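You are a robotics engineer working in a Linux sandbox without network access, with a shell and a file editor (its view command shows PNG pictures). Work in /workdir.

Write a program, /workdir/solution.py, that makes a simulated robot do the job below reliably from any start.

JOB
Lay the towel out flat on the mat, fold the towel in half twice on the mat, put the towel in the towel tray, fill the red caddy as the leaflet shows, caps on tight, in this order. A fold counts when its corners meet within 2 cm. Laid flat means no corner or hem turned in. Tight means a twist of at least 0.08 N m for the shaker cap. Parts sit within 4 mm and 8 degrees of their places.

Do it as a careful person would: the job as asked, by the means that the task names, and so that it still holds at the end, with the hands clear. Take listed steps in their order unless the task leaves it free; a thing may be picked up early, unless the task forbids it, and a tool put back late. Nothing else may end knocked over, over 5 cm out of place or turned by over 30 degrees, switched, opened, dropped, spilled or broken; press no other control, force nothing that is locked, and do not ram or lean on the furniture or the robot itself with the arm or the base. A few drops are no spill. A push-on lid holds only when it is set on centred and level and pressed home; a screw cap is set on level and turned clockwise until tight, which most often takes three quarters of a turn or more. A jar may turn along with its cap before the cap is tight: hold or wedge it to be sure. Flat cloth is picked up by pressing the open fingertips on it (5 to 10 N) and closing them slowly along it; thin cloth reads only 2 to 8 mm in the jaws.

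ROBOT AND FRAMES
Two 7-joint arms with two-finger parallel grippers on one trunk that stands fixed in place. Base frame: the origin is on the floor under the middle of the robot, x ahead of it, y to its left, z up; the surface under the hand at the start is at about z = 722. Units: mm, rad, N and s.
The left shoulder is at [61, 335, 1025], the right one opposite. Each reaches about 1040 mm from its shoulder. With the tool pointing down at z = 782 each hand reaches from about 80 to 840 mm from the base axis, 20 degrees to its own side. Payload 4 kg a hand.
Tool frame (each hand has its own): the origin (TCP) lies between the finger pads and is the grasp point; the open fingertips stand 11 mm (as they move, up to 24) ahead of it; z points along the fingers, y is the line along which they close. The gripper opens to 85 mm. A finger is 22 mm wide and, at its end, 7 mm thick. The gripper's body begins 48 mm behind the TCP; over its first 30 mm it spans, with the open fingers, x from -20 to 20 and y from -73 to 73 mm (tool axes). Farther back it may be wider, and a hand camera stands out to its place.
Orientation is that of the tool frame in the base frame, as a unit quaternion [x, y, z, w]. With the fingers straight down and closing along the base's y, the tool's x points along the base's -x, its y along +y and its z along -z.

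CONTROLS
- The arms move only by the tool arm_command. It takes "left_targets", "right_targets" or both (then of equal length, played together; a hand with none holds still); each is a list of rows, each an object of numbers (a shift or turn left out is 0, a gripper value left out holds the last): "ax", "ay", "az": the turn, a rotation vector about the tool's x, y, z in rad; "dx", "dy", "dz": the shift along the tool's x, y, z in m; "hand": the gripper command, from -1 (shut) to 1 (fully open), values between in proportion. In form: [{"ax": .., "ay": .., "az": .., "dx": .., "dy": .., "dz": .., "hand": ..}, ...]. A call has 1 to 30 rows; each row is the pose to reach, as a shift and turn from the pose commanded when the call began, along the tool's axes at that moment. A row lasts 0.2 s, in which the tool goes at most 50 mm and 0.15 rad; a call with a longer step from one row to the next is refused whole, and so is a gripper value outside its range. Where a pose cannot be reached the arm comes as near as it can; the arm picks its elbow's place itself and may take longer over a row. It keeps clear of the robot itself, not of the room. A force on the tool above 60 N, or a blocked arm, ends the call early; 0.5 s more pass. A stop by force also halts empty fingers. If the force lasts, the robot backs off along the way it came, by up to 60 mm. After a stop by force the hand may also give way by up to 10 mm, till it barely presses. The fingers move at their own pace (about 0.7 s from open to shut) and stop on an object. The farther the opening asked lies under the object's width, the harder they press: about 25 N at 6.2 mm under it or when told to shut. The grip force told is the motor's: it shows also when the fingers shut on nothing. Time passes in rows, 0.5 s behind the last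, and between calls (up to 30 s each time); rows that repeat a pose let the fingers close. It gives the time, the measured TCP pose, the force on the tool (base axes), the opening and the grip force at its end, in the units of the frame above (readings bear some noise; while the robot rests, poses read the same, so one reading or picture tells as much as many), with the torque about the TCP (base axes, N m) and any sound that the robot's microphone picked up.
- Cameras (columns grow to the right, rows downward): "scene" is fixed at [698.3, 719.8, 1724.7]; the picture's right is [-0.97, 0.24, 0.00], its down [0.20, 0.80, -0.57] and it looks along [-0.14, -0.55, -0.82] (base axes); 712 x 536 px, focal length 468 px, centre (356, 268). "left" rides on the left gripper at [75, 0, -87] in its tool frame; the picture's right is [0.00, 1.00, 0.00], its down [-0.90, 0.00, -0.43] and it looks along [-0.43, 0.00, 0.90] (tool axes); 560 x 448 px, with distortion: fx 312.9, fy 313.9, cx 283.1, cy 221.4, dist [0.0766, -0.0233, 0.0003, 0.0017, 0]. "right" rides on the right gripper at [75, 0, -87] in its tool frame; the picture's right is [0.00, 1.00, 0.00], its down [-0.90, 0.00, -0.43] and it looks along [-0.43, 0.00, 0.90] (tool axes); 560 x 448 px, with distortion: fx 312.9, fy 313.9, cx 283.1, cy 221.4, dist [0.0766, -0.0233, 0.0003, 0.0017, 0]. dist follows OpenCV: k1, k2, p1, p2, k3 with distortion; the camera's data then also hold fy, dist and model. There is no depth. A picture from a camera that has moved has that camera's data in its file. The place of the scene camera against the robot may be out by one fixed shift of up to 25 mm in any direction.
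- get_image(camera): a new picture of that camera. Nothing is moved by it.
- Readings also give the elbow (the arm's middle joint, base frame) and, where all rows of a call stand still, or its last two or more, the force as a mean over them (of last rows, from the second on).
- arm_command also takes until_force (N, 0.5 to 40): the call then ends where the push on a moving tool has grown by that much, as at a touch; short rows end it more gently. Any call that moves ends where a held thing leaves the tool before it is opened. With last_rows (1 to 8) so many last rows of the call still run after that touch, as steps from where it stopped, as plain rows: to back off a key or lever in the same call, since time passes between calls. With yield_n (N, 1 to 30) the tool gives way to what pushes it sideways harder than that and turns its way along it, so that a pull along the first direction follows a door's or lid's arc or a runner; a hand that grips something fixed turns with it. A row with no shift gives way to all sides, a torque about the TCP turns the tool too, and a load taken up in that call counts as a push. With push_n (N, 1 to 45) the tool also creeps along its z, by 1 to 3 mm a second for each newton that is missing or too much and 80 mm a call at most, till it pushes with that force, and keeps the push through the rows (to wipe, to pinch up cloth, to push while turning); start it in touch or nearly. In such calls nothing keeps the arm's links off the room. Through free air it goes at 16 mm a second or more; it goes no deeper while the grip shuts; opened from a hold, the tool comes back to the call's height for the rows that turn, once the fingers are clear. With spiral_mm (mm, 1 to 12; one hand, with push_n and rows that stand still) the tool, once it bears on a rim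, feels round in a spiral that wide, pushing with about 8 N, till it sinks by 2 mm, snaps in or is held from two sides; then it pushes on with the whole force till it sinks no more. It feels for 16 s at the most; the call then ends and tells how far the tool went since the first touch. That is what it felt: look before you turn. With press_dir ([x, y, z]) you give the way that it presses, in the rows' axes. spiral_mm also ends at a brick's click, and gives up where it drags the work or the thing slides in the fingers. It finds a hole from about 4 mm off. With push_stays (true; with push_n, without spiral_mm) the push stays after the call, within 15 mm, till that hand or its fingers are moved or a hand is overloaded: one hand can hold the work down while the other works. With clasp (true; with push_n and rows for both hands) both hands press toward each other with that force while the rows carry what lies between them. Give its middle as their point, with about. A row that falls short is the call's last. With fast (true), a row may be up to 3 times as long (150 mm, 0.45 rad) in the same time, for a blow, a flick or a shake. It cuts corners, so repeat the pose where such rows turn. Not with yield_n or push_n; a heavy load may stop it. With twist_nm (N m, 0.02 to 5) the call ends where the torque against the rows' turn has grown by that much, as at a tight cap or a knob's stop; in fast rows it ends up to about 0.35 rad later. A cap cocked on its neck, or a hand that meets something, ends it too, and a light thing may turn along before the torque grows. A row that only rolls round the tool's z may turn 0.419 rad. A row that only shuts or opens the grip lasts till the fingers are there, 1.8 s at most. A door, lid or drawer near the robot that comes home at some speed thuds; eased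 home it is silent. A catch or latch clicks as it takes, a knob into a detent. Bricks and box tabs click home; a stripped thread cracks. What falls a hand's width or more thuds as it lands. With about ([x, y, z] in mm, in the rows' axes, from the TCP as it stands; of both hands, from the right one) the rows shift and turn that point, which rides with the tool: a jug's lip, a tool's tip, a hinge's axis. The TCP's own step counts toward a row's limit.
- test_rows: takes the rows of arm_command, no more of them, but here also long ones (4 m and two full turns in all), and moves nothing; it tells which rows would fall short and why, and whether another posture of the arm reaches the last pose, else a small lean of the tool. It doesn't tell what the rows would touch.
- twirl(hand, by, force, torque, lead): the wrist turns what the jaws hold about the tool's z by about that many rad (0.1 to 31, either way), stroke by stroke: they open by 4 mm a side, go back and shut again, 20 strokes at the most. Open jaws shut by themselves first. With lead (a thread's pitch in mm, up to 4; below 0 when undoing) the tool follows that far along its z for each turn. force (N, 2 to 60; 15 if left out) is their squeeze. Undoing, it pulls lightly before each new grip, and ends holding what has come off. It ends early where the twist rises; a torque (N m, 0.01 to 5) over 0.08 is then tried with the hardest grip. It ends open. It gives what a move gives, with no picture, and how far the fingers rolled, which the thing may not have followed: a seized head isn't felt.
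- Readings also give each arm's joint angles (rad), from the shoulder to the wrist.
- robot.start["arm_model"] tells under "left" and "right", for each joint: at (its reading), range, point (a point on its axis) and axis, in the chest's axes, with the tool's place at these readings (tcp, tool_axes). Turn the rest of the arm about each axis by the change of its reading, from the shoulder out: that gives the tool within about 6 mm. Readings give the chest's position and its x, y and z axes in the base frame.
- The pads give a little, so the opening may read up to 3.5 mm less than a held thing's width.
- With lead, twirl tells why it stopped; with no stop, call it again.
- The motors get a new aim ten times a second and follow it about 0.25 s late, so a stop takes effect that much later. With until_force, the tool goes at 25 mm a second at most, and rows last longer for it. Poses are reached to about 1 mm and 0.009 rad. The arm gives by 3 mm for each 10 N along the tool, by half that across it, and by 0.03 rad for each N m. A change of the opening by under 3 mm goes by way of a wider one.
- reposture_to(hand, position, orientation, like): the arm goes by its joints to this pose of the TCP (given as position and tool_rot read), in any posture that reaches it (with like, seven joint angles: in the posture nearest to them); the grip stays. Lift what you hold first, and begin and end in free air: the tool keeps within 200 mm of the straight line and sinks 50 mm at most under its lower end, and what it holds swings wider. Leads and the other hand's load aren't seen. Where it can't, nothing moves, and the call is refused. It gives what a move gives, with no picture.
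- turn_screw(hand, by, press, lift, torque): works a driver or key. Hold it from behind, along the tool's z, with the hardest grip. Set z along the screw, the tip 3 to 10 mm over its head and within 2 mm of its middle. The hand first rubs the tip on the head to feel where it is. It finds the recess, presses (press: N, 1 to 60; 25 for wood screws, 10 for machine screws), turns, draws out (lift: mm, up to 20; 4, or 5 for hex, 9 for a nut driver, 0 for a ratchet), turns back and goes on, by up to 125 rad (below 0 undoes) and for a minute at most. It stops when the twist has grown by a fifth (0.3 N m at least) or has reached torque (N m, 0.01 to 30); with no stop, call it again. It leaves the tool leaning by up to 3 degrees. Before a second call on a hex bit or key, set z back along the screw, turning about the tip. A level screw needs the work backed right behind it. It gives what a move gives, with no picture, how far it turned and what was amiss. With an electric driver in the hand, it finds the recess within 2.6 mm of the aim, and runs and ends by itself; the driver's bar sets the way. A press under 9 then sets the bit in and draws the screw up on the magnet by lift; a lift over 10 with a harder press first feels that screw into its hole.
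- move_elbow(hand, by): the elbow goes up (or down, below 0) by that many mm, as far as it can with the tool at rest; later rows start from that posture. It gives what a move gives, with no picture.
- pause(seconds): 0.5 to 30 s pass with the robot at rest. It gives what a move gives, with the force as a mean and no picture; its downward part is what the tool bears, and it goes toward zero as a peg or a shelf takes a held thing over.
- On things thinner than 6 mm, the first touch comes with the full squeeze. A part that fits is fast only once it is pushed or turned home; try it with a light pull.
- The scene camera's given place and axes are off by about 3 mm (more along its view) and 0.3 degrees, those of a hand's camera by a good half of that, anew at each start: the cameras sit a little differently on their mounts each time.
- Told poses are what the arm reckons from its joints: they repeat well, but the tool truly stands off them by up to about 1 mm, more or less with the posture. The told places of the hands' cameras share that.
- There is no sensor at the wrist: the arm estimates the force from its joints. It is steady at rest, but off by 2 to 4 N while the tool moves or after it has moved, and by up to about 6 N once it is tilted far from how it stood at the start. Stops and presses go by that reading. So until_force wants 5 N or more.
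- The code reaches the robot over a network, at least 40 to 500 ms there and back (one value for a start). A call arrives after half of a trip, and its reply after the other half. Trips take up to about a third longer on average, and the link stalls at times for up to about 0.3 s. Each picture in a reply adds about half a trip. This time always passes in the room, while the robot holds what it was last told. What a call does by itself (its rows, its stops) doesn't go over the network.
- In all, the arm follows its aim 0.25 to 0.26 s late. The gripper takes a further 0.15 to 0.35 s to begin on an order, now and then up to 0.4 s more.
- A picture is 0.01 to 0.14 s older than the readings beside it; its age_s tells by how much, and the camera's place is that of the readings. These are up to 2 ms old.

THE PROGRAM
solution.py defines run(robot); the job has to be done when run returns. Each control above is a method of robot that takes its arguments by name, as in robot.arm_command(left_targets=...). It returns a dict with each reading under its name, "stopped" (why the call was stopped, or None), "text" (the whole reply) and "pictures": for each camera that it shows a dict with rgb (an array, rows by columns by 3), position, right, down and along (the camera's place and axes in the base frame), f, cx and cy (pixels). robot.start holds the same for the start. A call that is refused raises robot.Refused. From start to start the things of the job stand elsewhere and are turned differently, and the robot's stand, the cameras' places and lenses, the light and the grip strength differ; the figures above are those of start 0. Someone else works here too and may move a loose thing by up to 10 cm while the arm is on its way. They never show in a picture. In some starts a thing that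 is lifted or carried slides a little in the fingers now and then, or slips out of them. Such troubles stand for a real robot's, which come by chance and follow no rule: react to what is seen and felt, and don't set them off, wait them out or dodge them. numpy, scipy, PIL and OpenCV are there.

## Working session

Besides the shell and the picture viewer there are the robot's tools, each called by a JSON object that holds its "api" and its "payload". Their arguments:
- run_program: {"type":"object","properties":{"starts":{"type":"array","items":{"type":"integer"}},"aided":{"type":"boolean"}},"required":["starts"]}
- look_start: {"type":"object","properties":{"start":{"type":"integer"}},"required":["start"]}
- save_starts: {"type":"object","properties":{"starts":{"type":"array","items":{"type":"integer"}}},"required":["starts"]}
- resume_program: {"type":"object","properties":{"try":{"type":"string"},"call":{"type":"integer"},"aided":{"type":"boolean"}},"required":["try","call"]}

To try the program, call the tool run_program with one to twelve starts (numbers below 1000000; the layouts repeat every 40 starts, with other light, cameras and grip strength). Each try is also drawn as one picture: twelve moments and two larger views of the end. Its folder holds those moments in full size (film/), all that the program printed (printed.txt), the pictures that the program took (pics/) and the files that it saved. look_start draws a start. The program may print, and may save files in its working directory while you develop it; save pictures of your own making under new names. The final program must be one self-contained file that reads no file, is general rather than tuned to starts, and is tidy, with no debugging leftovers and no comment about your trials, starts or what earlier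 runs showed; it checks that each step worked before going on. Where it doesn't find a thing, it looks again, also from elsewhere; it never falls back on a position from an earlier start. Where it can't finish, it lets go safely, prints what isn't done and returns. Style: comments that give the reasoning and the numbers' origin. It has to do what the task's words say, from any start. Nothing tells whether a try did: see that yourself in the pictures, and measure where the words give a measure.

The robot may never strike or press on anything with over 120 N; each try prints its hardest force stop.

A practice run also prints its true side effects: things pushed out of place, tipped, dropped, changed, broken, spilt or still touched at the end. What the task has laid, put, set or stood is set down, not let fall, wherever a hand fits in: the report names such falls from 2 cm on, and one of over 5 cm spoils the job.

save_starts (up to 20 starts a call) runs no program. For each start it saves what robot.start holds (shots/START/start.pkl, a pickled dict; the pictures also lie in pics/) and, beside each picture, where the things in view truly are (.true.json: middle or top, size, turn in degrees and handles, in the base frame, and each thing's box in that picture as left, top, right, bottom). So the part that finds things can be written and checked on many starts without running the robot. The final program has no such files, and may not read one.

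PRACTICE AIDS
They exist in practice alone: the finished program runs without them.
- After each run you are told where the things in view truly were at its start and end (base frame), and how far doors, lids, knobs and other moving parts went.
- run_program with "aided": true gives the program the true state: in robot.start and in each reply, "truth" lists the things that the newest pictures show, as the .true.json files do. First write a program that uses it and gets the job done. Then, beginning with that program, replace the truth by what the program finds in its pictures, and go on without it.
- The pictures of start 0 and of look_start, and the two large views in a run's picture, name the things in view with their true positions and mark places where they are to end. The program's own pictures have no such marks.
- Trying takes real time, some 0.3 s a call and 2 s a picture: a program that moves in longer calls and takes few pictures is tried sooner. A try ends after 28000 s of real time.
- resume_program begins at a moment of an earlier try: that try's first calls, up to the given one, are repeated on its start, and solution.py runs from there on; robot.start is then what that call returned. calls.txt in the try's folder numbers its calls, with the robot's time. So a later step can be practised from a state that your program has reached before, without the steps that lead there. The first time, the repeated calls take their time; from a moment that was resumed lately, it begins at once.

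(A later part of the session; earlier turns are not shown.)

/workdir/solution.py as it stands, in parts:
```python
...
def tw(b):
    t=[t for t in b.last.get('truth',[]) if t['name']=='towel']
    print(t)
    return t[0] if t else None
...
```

View /workdir/dev/a.png

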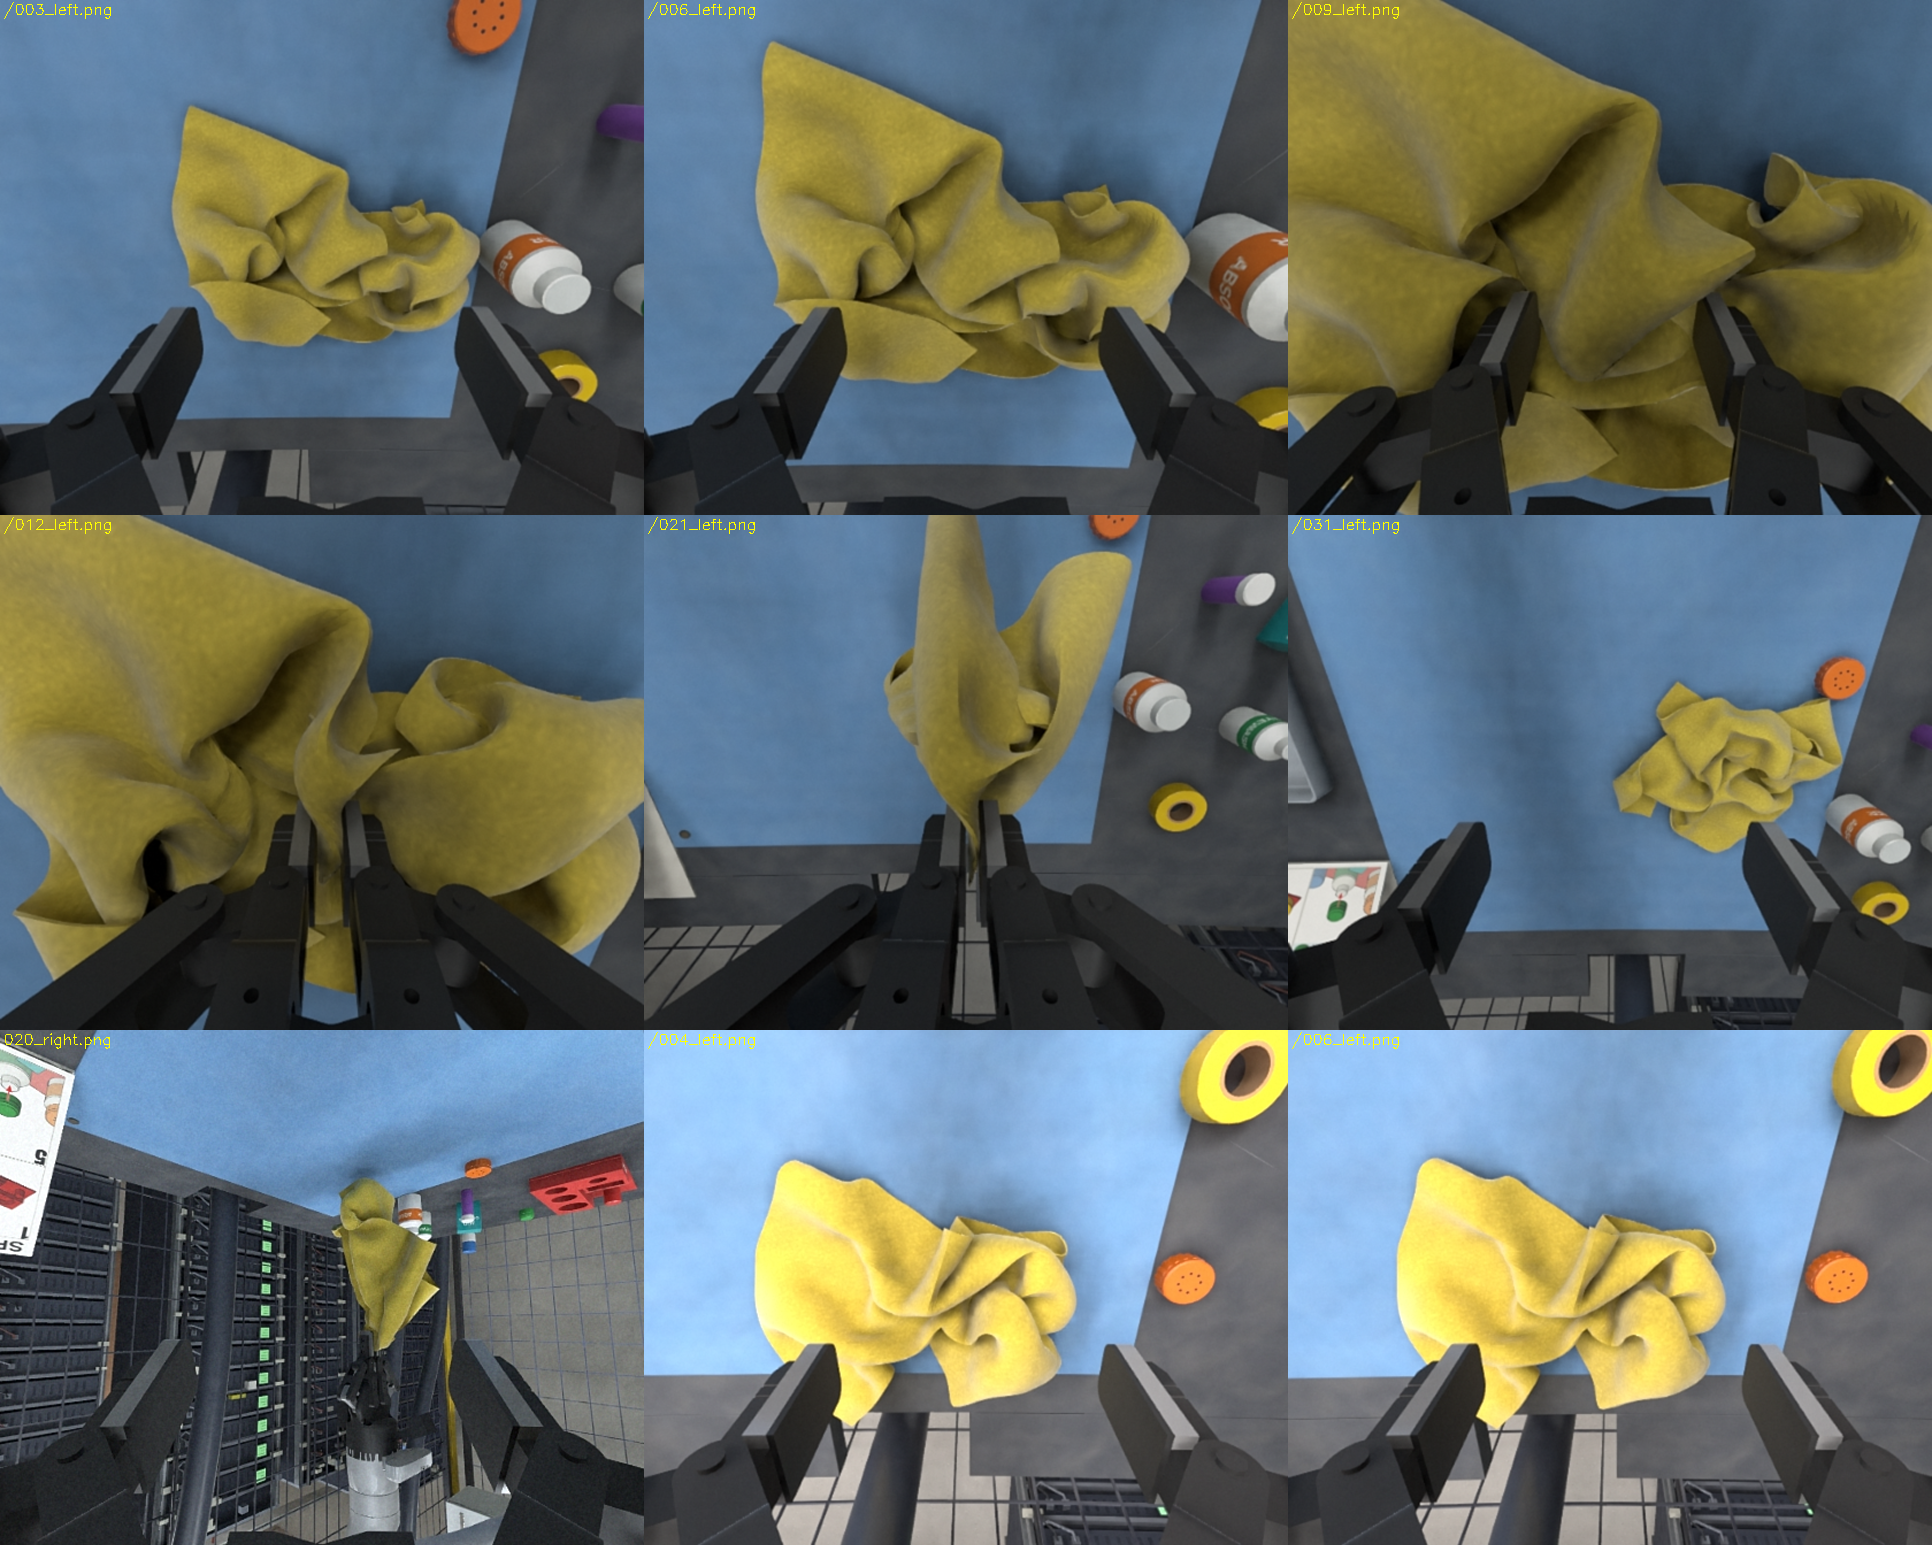

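View /workdir/runs/005_start10/film.png

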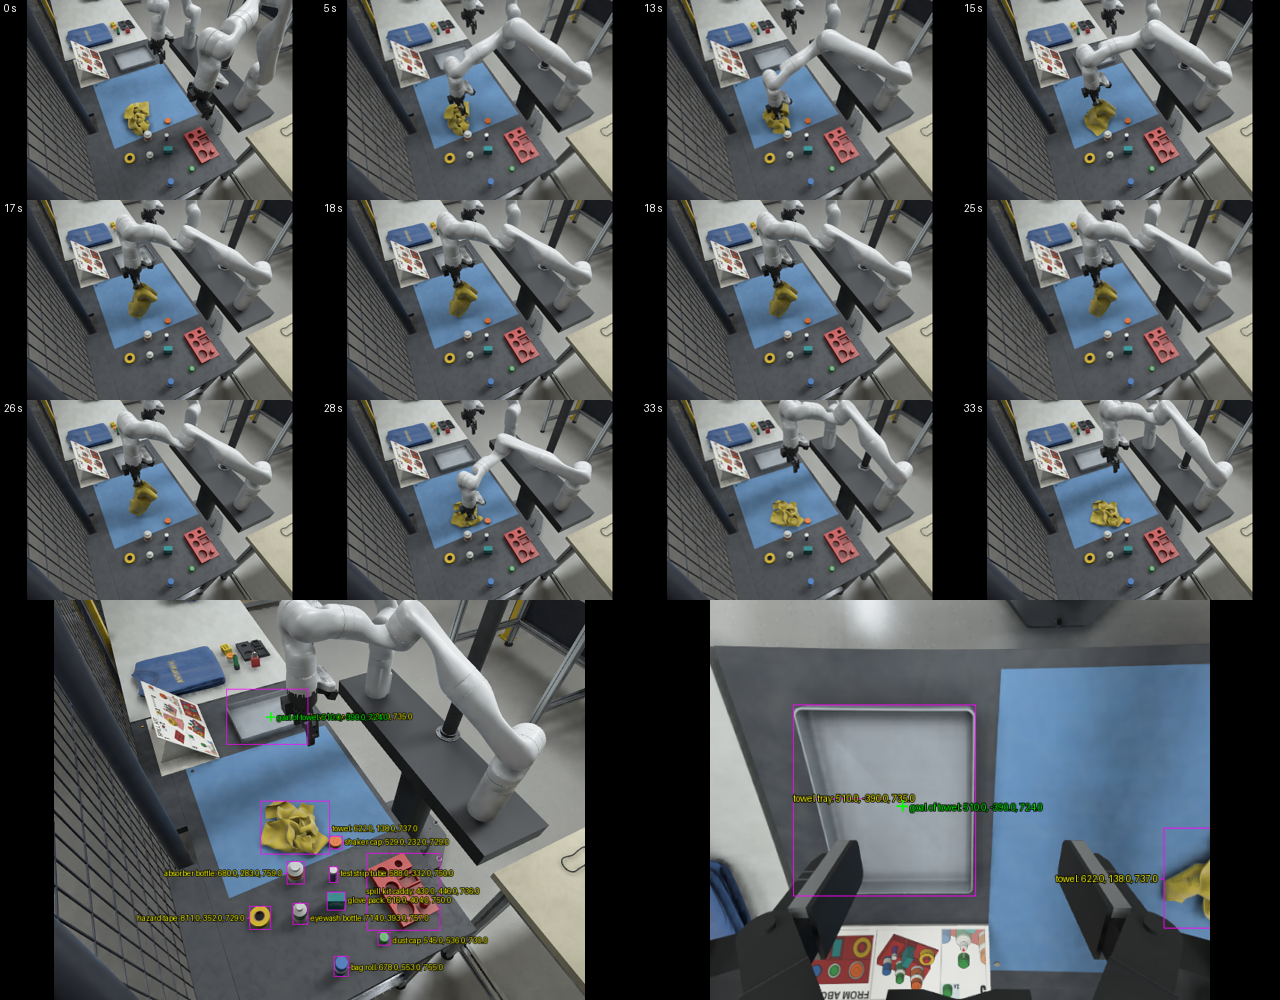

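```bash
cd /workdir; cat > dev/truth.py <<'E'
import json,pickle,numpy as np
def truth(s):
    T={}
    for c in ['scene','left','right']:
        for t in json.load(open(f'/workdir/shots/{s}/pics/000_{c}.true.json'))['things']: T[t['name']]=t
    return T
def start(s): return pickle.load(open(f'/workdir/shots/{s}/start.pkl','rb'))
ITEMS=['absorber bottle','eyewash bottle','bag roll','test strip tube','hazard tape','glove pack','shaker cap','dust cap']
E
python3 -c "
import sys;sys.path.insert(0,'dev')
from truth import *
import cv2
img=np.full((1100,1200,3),255,np.uint8)
P=lambda x,y:(int(700-y),int(500-x))
cv2.rectangle(img,P(270,260),P(-270,-260),(255,0,0))
A=[]
for s in range(40):
  T=truth(s); m=np.array(T['mat']['top']); tw=T['towel']
  out=[]
  for n in ITEMS:
    if n not in T: out.append('MISSING '+n); continue
    c=np.array(T[n]['centre']); d=c-m; A.append(list(c)+list(d))
    cv2.circle(img,P(*d[:2]),4,(0,0,255),-1)
    dist=cv2.pointPolygonTest(np.float32(tw['corners'])[:,:2],(float(c[0]),float(c[1])),True)
    if dist>-15 or T[n]['tilt']>2 or d[1]<190: out.append(f'{n} rel {d[:2]} in towel {dist:.0f} tilt {T[n][\"tilt\"]}')
  d=np.array(T['spill kit caddy']['centre'])-m; cv2.circle(img,P(*d[:2]),6,(0,150,0),-1)
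  d=np.array(tw['centre'])-m; cv2.circle(img,P(*d[:2]),6,(0,200,200),-1)
  st=start(s)
  print(s,tw['lies_open'],tw['top_z'],st['left_position'],st['right_position'],out)
A=np.array(A);print(A.min(0),A.max(0))
cv2.imwrite('dev/a.png',img[100:900,:1000])
"
```

```text
Traceback (most recent call last):
  File "<string>", line 16, in <module>
    dist=cv2.pointPolygonTest(np.float32(tw['corners'])[:,:2],(float(c[0]),float(c[1])),True)
cv2.error: OpenCV(4.12.0) /io/opencv/modules/imgproc/src/geometry.cpp:105: error: (-215:Assertion failed) total >= 0 && (depth == CV_32S || depth == CV_32F) in function 'pointPolygonTest'
```

View /workdir/dev/a.png

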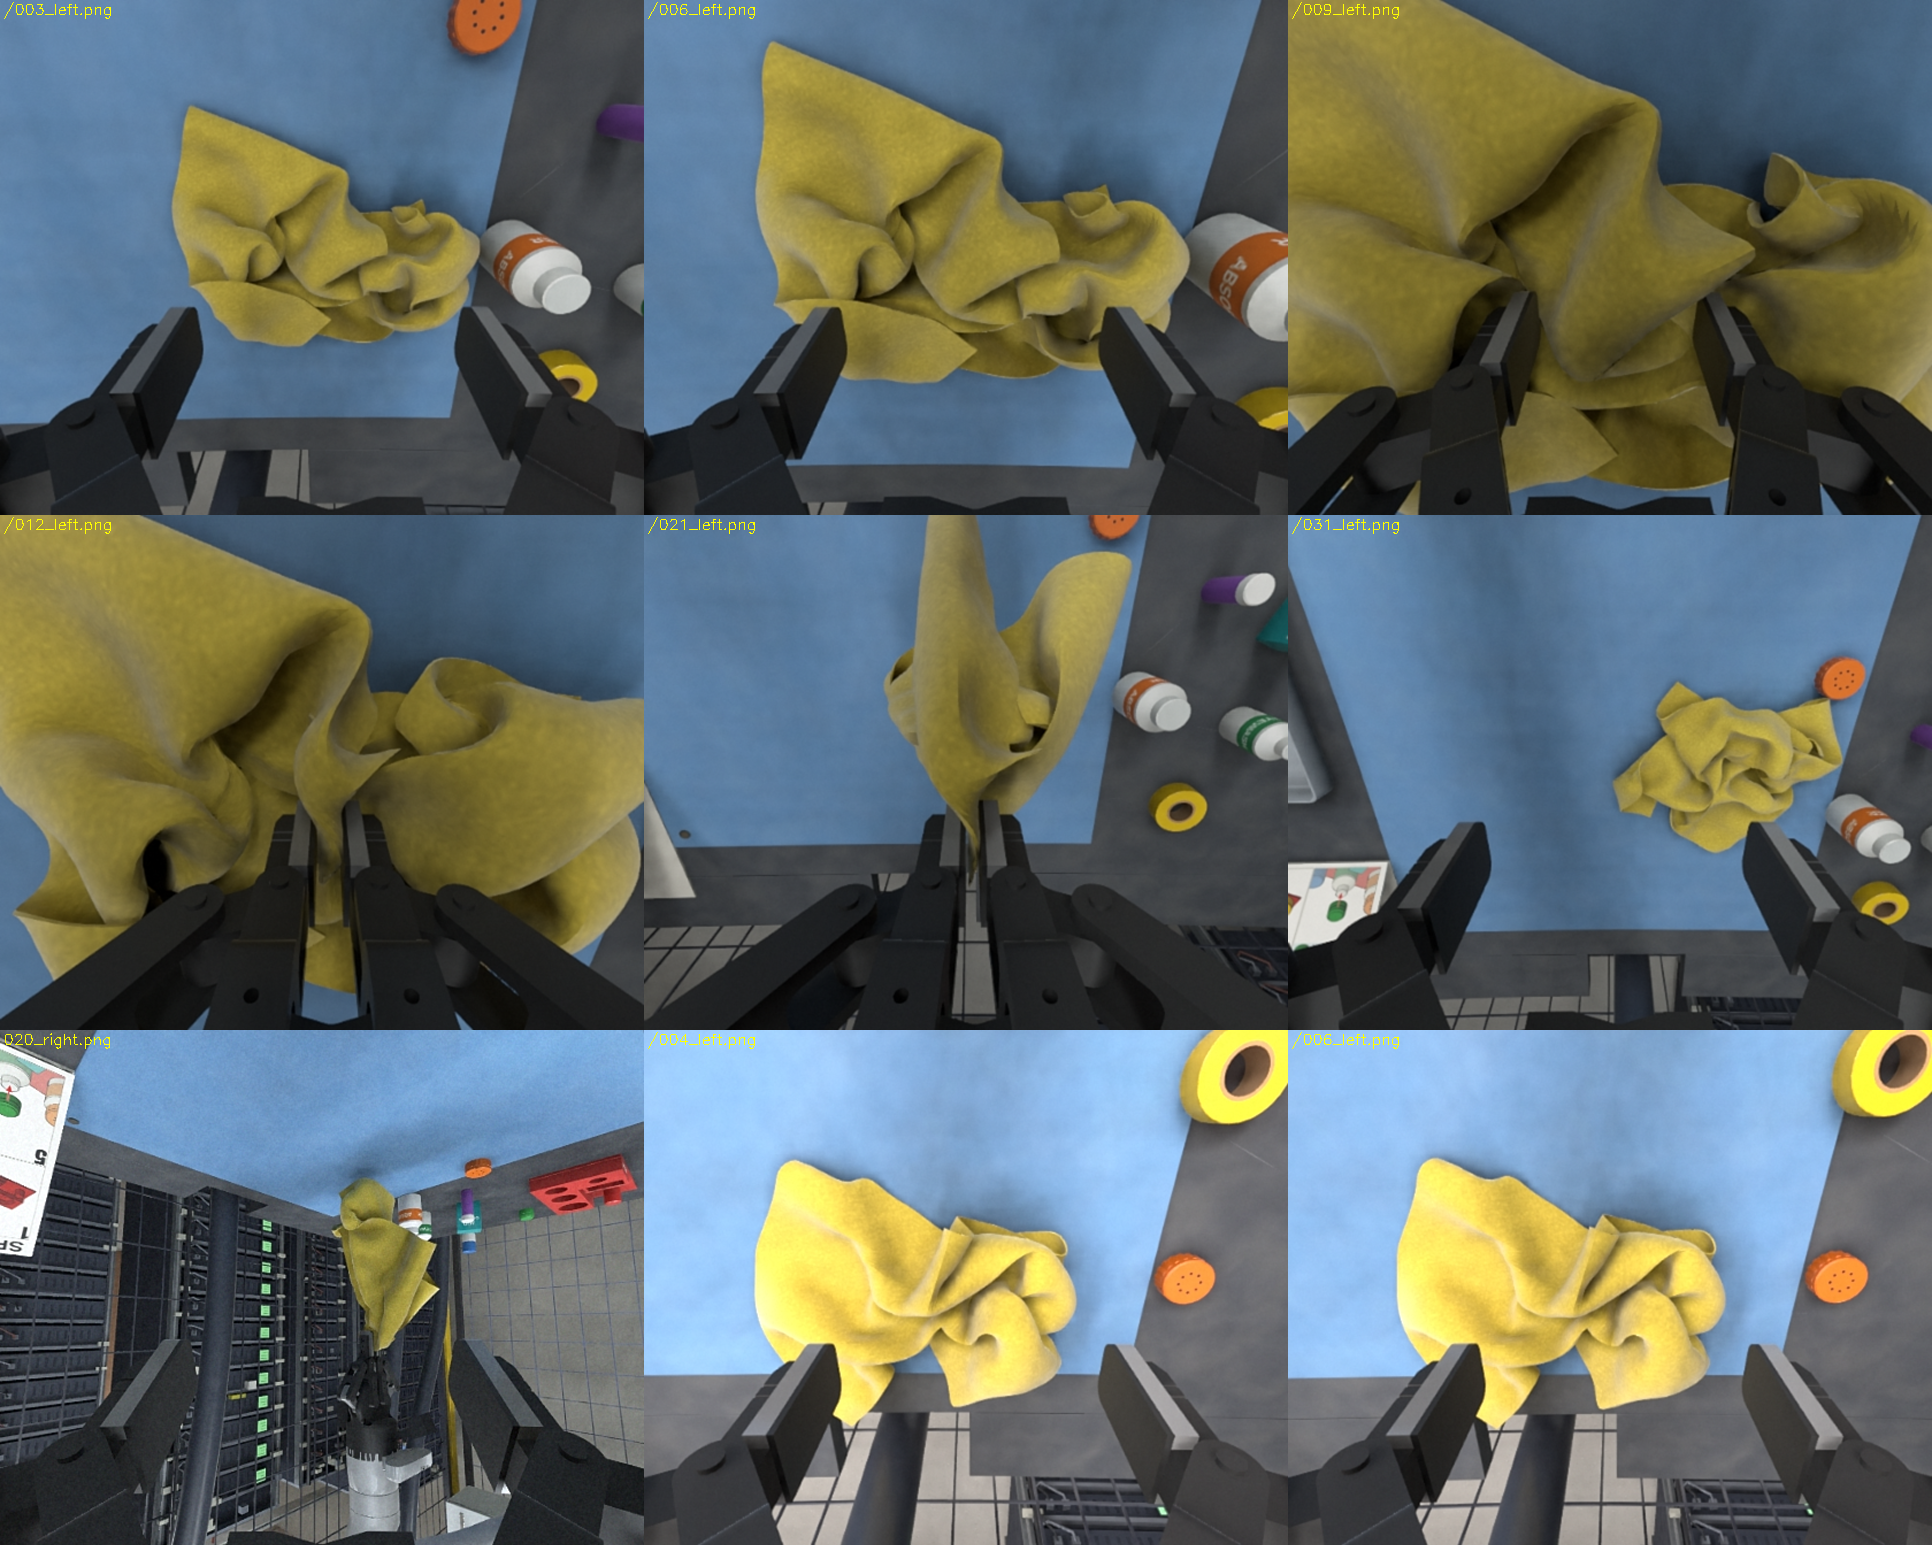

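```bash
cd /workdir; python3 -c "
import sys;sys.path.insert(0,'dev')
from truth import *
import cv2
A=[];C=[]
for s in range(40):
  T=truth(s); m=np.array(T['mat']['top']); tw=T['towel']
  out=[]
  for n in ITEMS:
    if n not in T: out.append('MISSING '+n); continue
    c=np.array(T[n]['centre']); d=c-m; A.append(list(c)+list(d))
    dist=cv2.pointPolygonTest(np.float32(tw['corners'])[:,:2].copy(),(float(c[0]),float(c[1])),True)
    if dist>-15 or T[n]['tilt']>2 or d[1]<190: out.append(f'{n[:6]} {d[0]:.0f},{d[1]:.0f} in {dist:.0f} t{T[n][\"tilt\"]}')
  d=np.array(T['spill kit caddy']['centre'])-m;C.append(list(d)+[T['spill kit caddy']['tilt']])
  st=start(s)
  print(s,int(tw['top_z']),out)
A=np.array(A);print(A.min(0),A.max(0));C=np.array(C);print(C.min(0),C.max(0))
L=np.array([start(s)['left_position']+start(s)['right_position'] for s in range(40)]);print(L.min(0),L.max(0))
"
```

```text
0 782 []
1 782 []
2 781 ['eyewas -93,106 in -126 t0']
3 799 ['bag ro 216,143 in 43 t0', 'hazard 32,273 in -137 t3']
4 784 ['hazard -23,139 in -115 t0']
5 779 ['bag ro -38,115 in -58 t0', 'dust c -172,181 in -204 t0']
6 777 ['dust c -76,262 in -210 t8']
7 773 ['hazard 116,277 in -125 t3']
8 799 ['absorb 48,111 in 8 t0']
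9 780 ['absorb 85,147 in -41 t0']
10 781 ['absorb 80,278 in -25 t3']
11 785 ['eyewas 198,279 in -13 t0', 'hazard -50,134 in -174 t0']
12 775 ['test s 32,182 in -51 t0', 'hazard -104,103 in -155 t0']
13 782 ['glove  -57,177 in -151 t0']
14 779 ['bag ro 63,166 in -26 t0', 'glove  207,278 in -109 t5']
15 773 ['shaker 80,115 in -55 t0']
16 785 ['absorb -43,272 in -173 t4', 'bag ro 169,285 in -10 t0']
17 779 ['absorb -56,140 in -231 t0']
18 778 []
19 781 ['absorb -75,142 in -149 t0']
20 786 ['glove  -21,280 in -149 t3', 'MISSING dust cap']
21 777 []
22 780 ['glove  53,186 in -44 t0']
23 779 ['absorb 34,135 in -86 t0']
24 772 ['test s -59,118 in -129 t0', 'glove  90,282 in -78 t5']
25 780 ['hazard 154,273 in -83 t3']
26 792 ['absorb 41,84 in -3 t0']
27 788 ['glove  46,132 in -3 t0']
28 779 ['test s -167,161 in -287 t0', 'glove  -25,159 in -146 t0']
29 782 ['glove  -53,140 in -158 t0']
30 787 ['test s -137,184 in -213 t0', 'shaker 44,154 in -44 t0']
31 772 ['shaker -1,187 in -110 t0']
32 780 []
33 785 ['MISSING dust cap']
34 782 ['absorb -53,133 in -72 t0', 'bag ro -37,267 in -147 t7']
35 777 ['test s 135,155 in -26 t0', 'glove  -193,109 in -336 t0']
36 777 ['absorb 61,184 in -39 t0']
37 809 ['bag ro 160,87 in 0 t0']
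38 780 ['test s 7,141 in -40 t0']
39 790 ['absorb -145,106 in -257 t0']
[ 267.   92.  727. -233.   84.    5.] [880. 655. 759. 280. 574.  37.]
[-213.  202.   14.    0.] [-57. 488.  16.   1.]
[ 453.2  262.5  961.7  372.4 -138.   961.3] [ 577.4  553.3 1071.4  537.8   31.9 1071.3]
```

```bash
cd /workdir; mkdir -p src; cat > src/a_base.py <<'E'
import numpy as np
import cv2
from scipy import ndimage
from scipy.optimize import least_squares
from scipy.spatial.transform import Rotation

HANDS = ("left", "right")
OTHER = {"left": "right", "right": "left"}
SIDE = {"left": 1.0, "right": -1.0}
UP = np.array([0.0, 0.0, 1.0])
DOWN = np.diag([-1.0, 1.0, -1.0])   # fingers down, closing along y, camera toward the robot
MAT_Z = 722.0                       # the working surface, from the robot's description
TABLE_Z = 720.0                     # the mat is 2 mm thick
FULL_OPEN = 85.0


class Failed(Exception):
    """A step could not be done; the text says which."""


def vec(*values):
    return np.array(values, float)


def norm(v):
    return float(np.linalg.norm(v))


def unit(v):
    return np.asarray(v, float) / max(norm(v), 1e-9)


def at(xy, z):
    return vec(xy[0], xy[1], z)


def heading(angle):
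    return vec(np.cos(angle), np.sin(angle))


def angle_of(v):
    return float(np.arctan2(v[1], v[0]))


def left_of(v):
    return vec(-v[1], v[0])


def wrap(angle, period=2 * np.pi):
    return (angle + period / 2) % period - period / 2


def turn(rotvec):
    return Rotation.from_rotvec(rotvec).as_matrix()


def rotvec_of(matrix):
    return Rotation.from_matrix(matrix).as_rotvec()


def tool(yaw, lean=(0.0, 0.0)):
    """Orientation with the camera on the side `yaw`, the fingers swung from straight down
    toward the level direction `lean` by that vector's length (rad)."""
    return turn([lean[1], -lean[0], 0.0]) @ turn([0.0, 0.0, yaw - np.pi]) @ DOWN


def yaw_and_lean(rot):
    """The inverse of tool()."""
    z = rot[:, 2]
    lean = unit(z[:2]) * np.arccos(np.clip(-z[2], -1.0, 1.0))
    upright = turn([lean[1], -lean[0], 0.0]).T @ rot
    return angle_of(upright[:, 0]), lean


class Kinematics:
    """One arm as shoulder ball, elbow hinge and wrist ball, built from the robot's own model."""

    def __init__(self, start, hand):
        model = start["arm_model"][hand]
        chest, axes = vec(*start["chest position"]), np.array(start["chest axes"], float).T
        self.q0 = vec(*model["at"])
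        self.limits = np.array(model["range"], float)
        self.points = np.array(model["point"], float) @ axes.T + chest
        self.axes = np.array([unit(a) for a in model["axis"]]) @ axes.T
        self.tcp0 = axes @ vec(*model["tcp"]) + chest
        self.rot0 = axes @ np.array(model["tool_axes"], float).T
        self.shoulder = self.points[1]
        self.upper = norm(self.points[3] - self.points[1])
        self.fore = norm(self.points[5] - self.points[3])
        self.hand_length = norm(self.tcp0 - self.points[5])

    def forward(self, q):
        """TCP, orientation, and the joints' points and axes at the angles q."""
        rot, shift, points, axes = np.eye(3), np.zeros(3), [], []
        steps = turn(self.axes * (q - self.q0)[:, None])
        for point, axis, step in zip(self.points, self.axes, steps):
            points.append(rot @ point + shift)
            axes.append(rot @ axis)
            shift = shift + rot @ (point - step @ point)
            rot = rot @ step
        return rot @ self.tcp0 + shift, rot @ self.rot0, np.array(points), np.array(axes)

    def wrist(self, pos, rot):
        return pos - rot[:, 2] * self.hand_length

    def azimuth(self, pos, rot):
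        return angle_of(self.wrist(pos, rot) - self.shoulder)

    def elbow(self, pos, rot):
        """The elbow at its highest place for this pose; None if the wrist is out of range."""
        line = self.wrist(pos, rot) - self.shoulder
        d = norm(line)
        if not 290.0 < d < self.upper + self.fore - 8.0:
            return None
        along = (d * d + self.upper ** 2 - self.fore ** 2) / (2 * d)
        rise = unit(UP - line * line[2] / (d * d))
        return self.shoulder + line * along / d + rise * np.sqrt(self.upper ** 2 - along ** 2)

    def reaches(self, pos, rot, margin=0.08):
        """Whether the elbow-up posture takes this pose with the wrist's bend inside its range."""
        elbow = self.elbow(pos, rot)
        if elbow is None:
            return False
        bend = np.arccos(unit(self.wrist(pos, rot) - elbow) @ rot[:, 2])
        return bend < self.limits[5, 1] - margin

    def posture(self, pos, rot, seed):
        """Joint angles near `seed` for this pose, with the elbow up."""
        elbow = self.elbow(pos, rot)

        def error(q):
            p, r, points, _ = self.forward(q)
            away = np.zeros(3) if elbow is None else (points[3] - elbow) * 0.1
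            return np.r_[p - pos, 300.0 * rotvec_of(r @ rot.T), away]
        low, high = self.limits[:, 0] + 0.01, self.limits[:, 1] - 0.01
        return least_squares(error, np.clip(seed, low, high), bounds=(low, high), max_nfev=40).x


class Arms:
    """Moves the two hands through poses given in the base frame."""

    def __init__(self, robot):
        self.robot = robot
        self.last = robot.start
        self.kin = {h: Kinematics(robot.start, h) for h in HANDS}
        self.aim = {h: self.pose(h) for h in HANDS}

    def pose(self, hand):
        return (vec(*self.last[hand + "_position"]),
                Rotation.from_quat(self.last[hand + "_tool_rot"]).as_matrix())

    def pos(self, hand):
        return self.pose(hand)[0]

    def width(self, hand):
        return float(self.last[hand + "_grip_width"])

    def force(self, hand):
        return vec(*self.last[hand + "_contact_force"])

    def line(self, hand, pos, rot=None, step=45.0, start=None, rows=1):
        """Poses along a straight line. The last joint has a gap in its range where the camera
        faces the shoulder, so the yaw goes the way round that does not cross it."""
        p0, r0 = start or self.aim[hand]
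        rot = r0 if rot is None else rot
        pos = np.asarray(pos, float)
        kin = self.kin[hand]
        (y0, l0), (y1, l1) = yaw_and_lean(r0), yaw_and_lean(rot)
        a0, a1 = kin.azimuth(p0, r0), kin.azimuth(pos, rot)
        y0, y1 = a0 + wrap(y0 - a0), a1 + wrap(y1 - a1)
        if abs(wrap(y1 - y0)) < 0.6:
            y1 = y0 + wrap(y1 - y0)
        swing = np.hypot(y1 - y0, norm(l1 - l0)) + 0.5 * min(abs(y1 - y0), norm(l1 - l0))
        n = int(max(rows, np.ceil(norm(pos - p0) / step), np.ceil(swing / 0.14)))
        return [(p0 + (pos - p0) * t, tool(y0 + (y1 - y0) * t, l0 + (l1 - l0) * t))
                for t in np.arange(1, n + 1) / n]

    def route(self, hand, stops, step=45.0):
        """Lines through several (position, orientation) stops."""
        path = []
        for pos, rot in stops:
            path += self.line(hand, pos, rot, step, path[-1] if path else None)
        return path

    def play(self, paths, grips=None, **options):
        """Runs one list of poses per hand, side by side. grips: opening in mm per hand, one value
        or one per row. Returns False if a call ended early."""
        n = max(len(p) for p in paths.values())
        for first in range(0, n, 30):
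            call, ends = {}, {}
            for hand, path in paths.items():
                p0, r0 = self.aim[hand]
                rows = []
                for i in range(first, min(first + 30, n)):
                    pos, rot = ends[hand] = path[min(i, len(path) - 1)]
                    values = np.r_[r0.T @ (pos - p0) / 1000.0, rotvec_of(r0.T @ rot)]
                    row = dict(zip(("dx", "dy", "dz", "ax", "ay", "az"), values.tolist()))
                    if grips and hand in grips:
                        widths = np.atleast_1d(grips[hand])
                        width = widths[min(i, len(widths) - 1)]
                        row["hand"] = float(np.clip(2.0 * width / FULL_OPEN - 1.0, -1.0, 1.0))
                    rows.append(row)
                call[hand + "_targets"] = rows
            self.last = self.robot.arm_command(**call, **options)
            cut = self.last["stopped"] is not None or "out of reach" in self.last["text"]
            for hand, end in ends.items():
                self.aim[hand] = self.pose(hand) if cut or "push_n" in options else end
            if cut:
                return False
        return True

    def move(self, hand, pos, rot=None, grip=None, step=45.0, **options):
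        return self.play({hand: self.line(hand, pos, rot, step)},
                         None if grip is None else {hand: grip}, **options)

    def move_both(self, goals, grips=None, step=45.0, **options):
        """Straight lines that begin and end together. goals: (position, orientation) per hand."""
        n = max(len(self.line(h, *g, step)) for h, g in goals.items())
        return self.play({h: self.line(h, *g, step, rows=n) for h, g in goals.items()}, grips, **options)

    def grip(self, hands, width, **options):
        hands = [hands] if isinstance(hands, str) else hands
        return self.play({h: [self.aim[h]] for h in hands}, {h: width for h in hands}, **options)

    def pause(self, seconds=0.5):
        self.last = self.robot.pause(seconds=seconds)

    def picture(self, camera):
        return self.robot.get_image(camera=camera)["pictures"][camera]
E
cat > dev/dbg.py <<'E'
import time as _time
_play=Arms.play
_T0=_time.time()
def _dplay(self,paths,grips=None,**o):
    t=_time.time()
    ok=_play(self,paths,grips,**o)
    s=' '.join('%s aim %s at %s w %.1f F %s'%(h[0],np.round(p[-1][0]).astype(int),self.last[h+'_position'],self.width(h),self.last[h+'_contact_force']) for h,p in paths.items())
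    ex=[l for l in self.last['text'].split('\n') if ':' not in l[:45] or 'sound' in l or 'heard' in l or 'stopped' in l]
    ex=[l[:150] for l in ex if 'joints allow' not in l]
    print('  [%.0f|%.0f] n%d'%(self.last['time'],_time.time()-_T0,max(len(p) for p in paths.values())),s,o or '',ex or '')
    return ok
Arms.play=_dplay
def truth_of(rep,name):
    for t in rep.get('truth') or []:
        if t['name']==name: return t
E
cat > dev/e1.py <<'E'
def look(A,cam='scene'):
    r=A.robot.get_image(camera=cam); t=truth_of(r,'towel')
    if t: print('towel',t['own_corners'],t['lies_open'])
    return t
def reach_tool(A,h,p,yaw=None,extra=0):
    k=A.kin[h]; az=angle_of(p-k.shoulder)
    for t in np.arange(0,1.6,0.05):
        R=tool(az if yaw is None else yaw,heading(az)*t)
        if k.reaches(p,R): return tool(az if yaw is None else yaw,heading(az)*(t+extra))
def pinch(A,h,xy,yaw,w=40,z=MAT_Z):
    R=reach_tool(A,h,at(xy,735),yaw)
    p=A.aim[h][0]
    A.play({h:A.route(h,[(at(xy,z+130),R),(at(xy,z+40),R)])},{h:w})
    A.move(h,at(xy,z+10),until_force=5,step=10)
    A.play({h:[A.aim[h]]*8},{h:np.r_[w,w,np.linspace(w,0,6)]},push_n=7)
    A.robot.get_image(camera=h)
def run(robot):
    A=Arms(robot)
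    T=truth_of(robot.start,'towel'); m=vec(*truth_of(robot.start,'mat')['top'])
    C=np.array(T['own_corners']); c=vec(*T['centre'])
    A.move('right',[380,-300,1000],tool(0))
    i=np.argmin(C[:,0]+C[:,1]*0.5)
    d=unit((c-C[i])[:2])
    xy=C[i,:2]+d*20
    pinch(A,'left',xy,angle_of(d))
    top=vec(m[0]-60,m[1]-60,1230)
    R=reach_tool(A,'left',top); print(yaw_and_lean(R))
    p1=at(xy,900); 
    A.play({'left':A.route('left',[(p1,reach_tool(A,'left',p1,angle_of(d))),(top,R)])}); print(A.last['left_joint angles'])
    look(A)
    A.move('right',[top[0]-200,top[1]-330,950],tool(0.9,heading(1.0)*1.5));print(A.last['right_joint angles'])
    look(A,'right')
    P=[(top+vec(0,0,dz),R) for dz in (-100,0,-100,0,-100,0,0,0,0)]
    A.play({'left':P},fast=True)
    look(A,'right');look(A)
    A.pause(1.5);look(A,'right')
    A.move('right',[380,-300,1000],tool(0))
    e=vec(m[0]-200,m[1]+60,750)
    s=vec(m[0]+100,m[1]-200,1150)
    A.play({'left':A.route('left',[(s,reach_tool(A,'left',s,0))])})
    A.play({'left':A.route('left',[(e,tool(0))])})
    look(A)
    A.grip('left',60)
    A.move('left',[m[0],m[1]-50,1050],tool(0,(0.44,0)),85)
    look(A,'left')
E
cat src/a_base.py dev/dbg.py dev/e1.py > solution.py
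```

```text
(no output)
```

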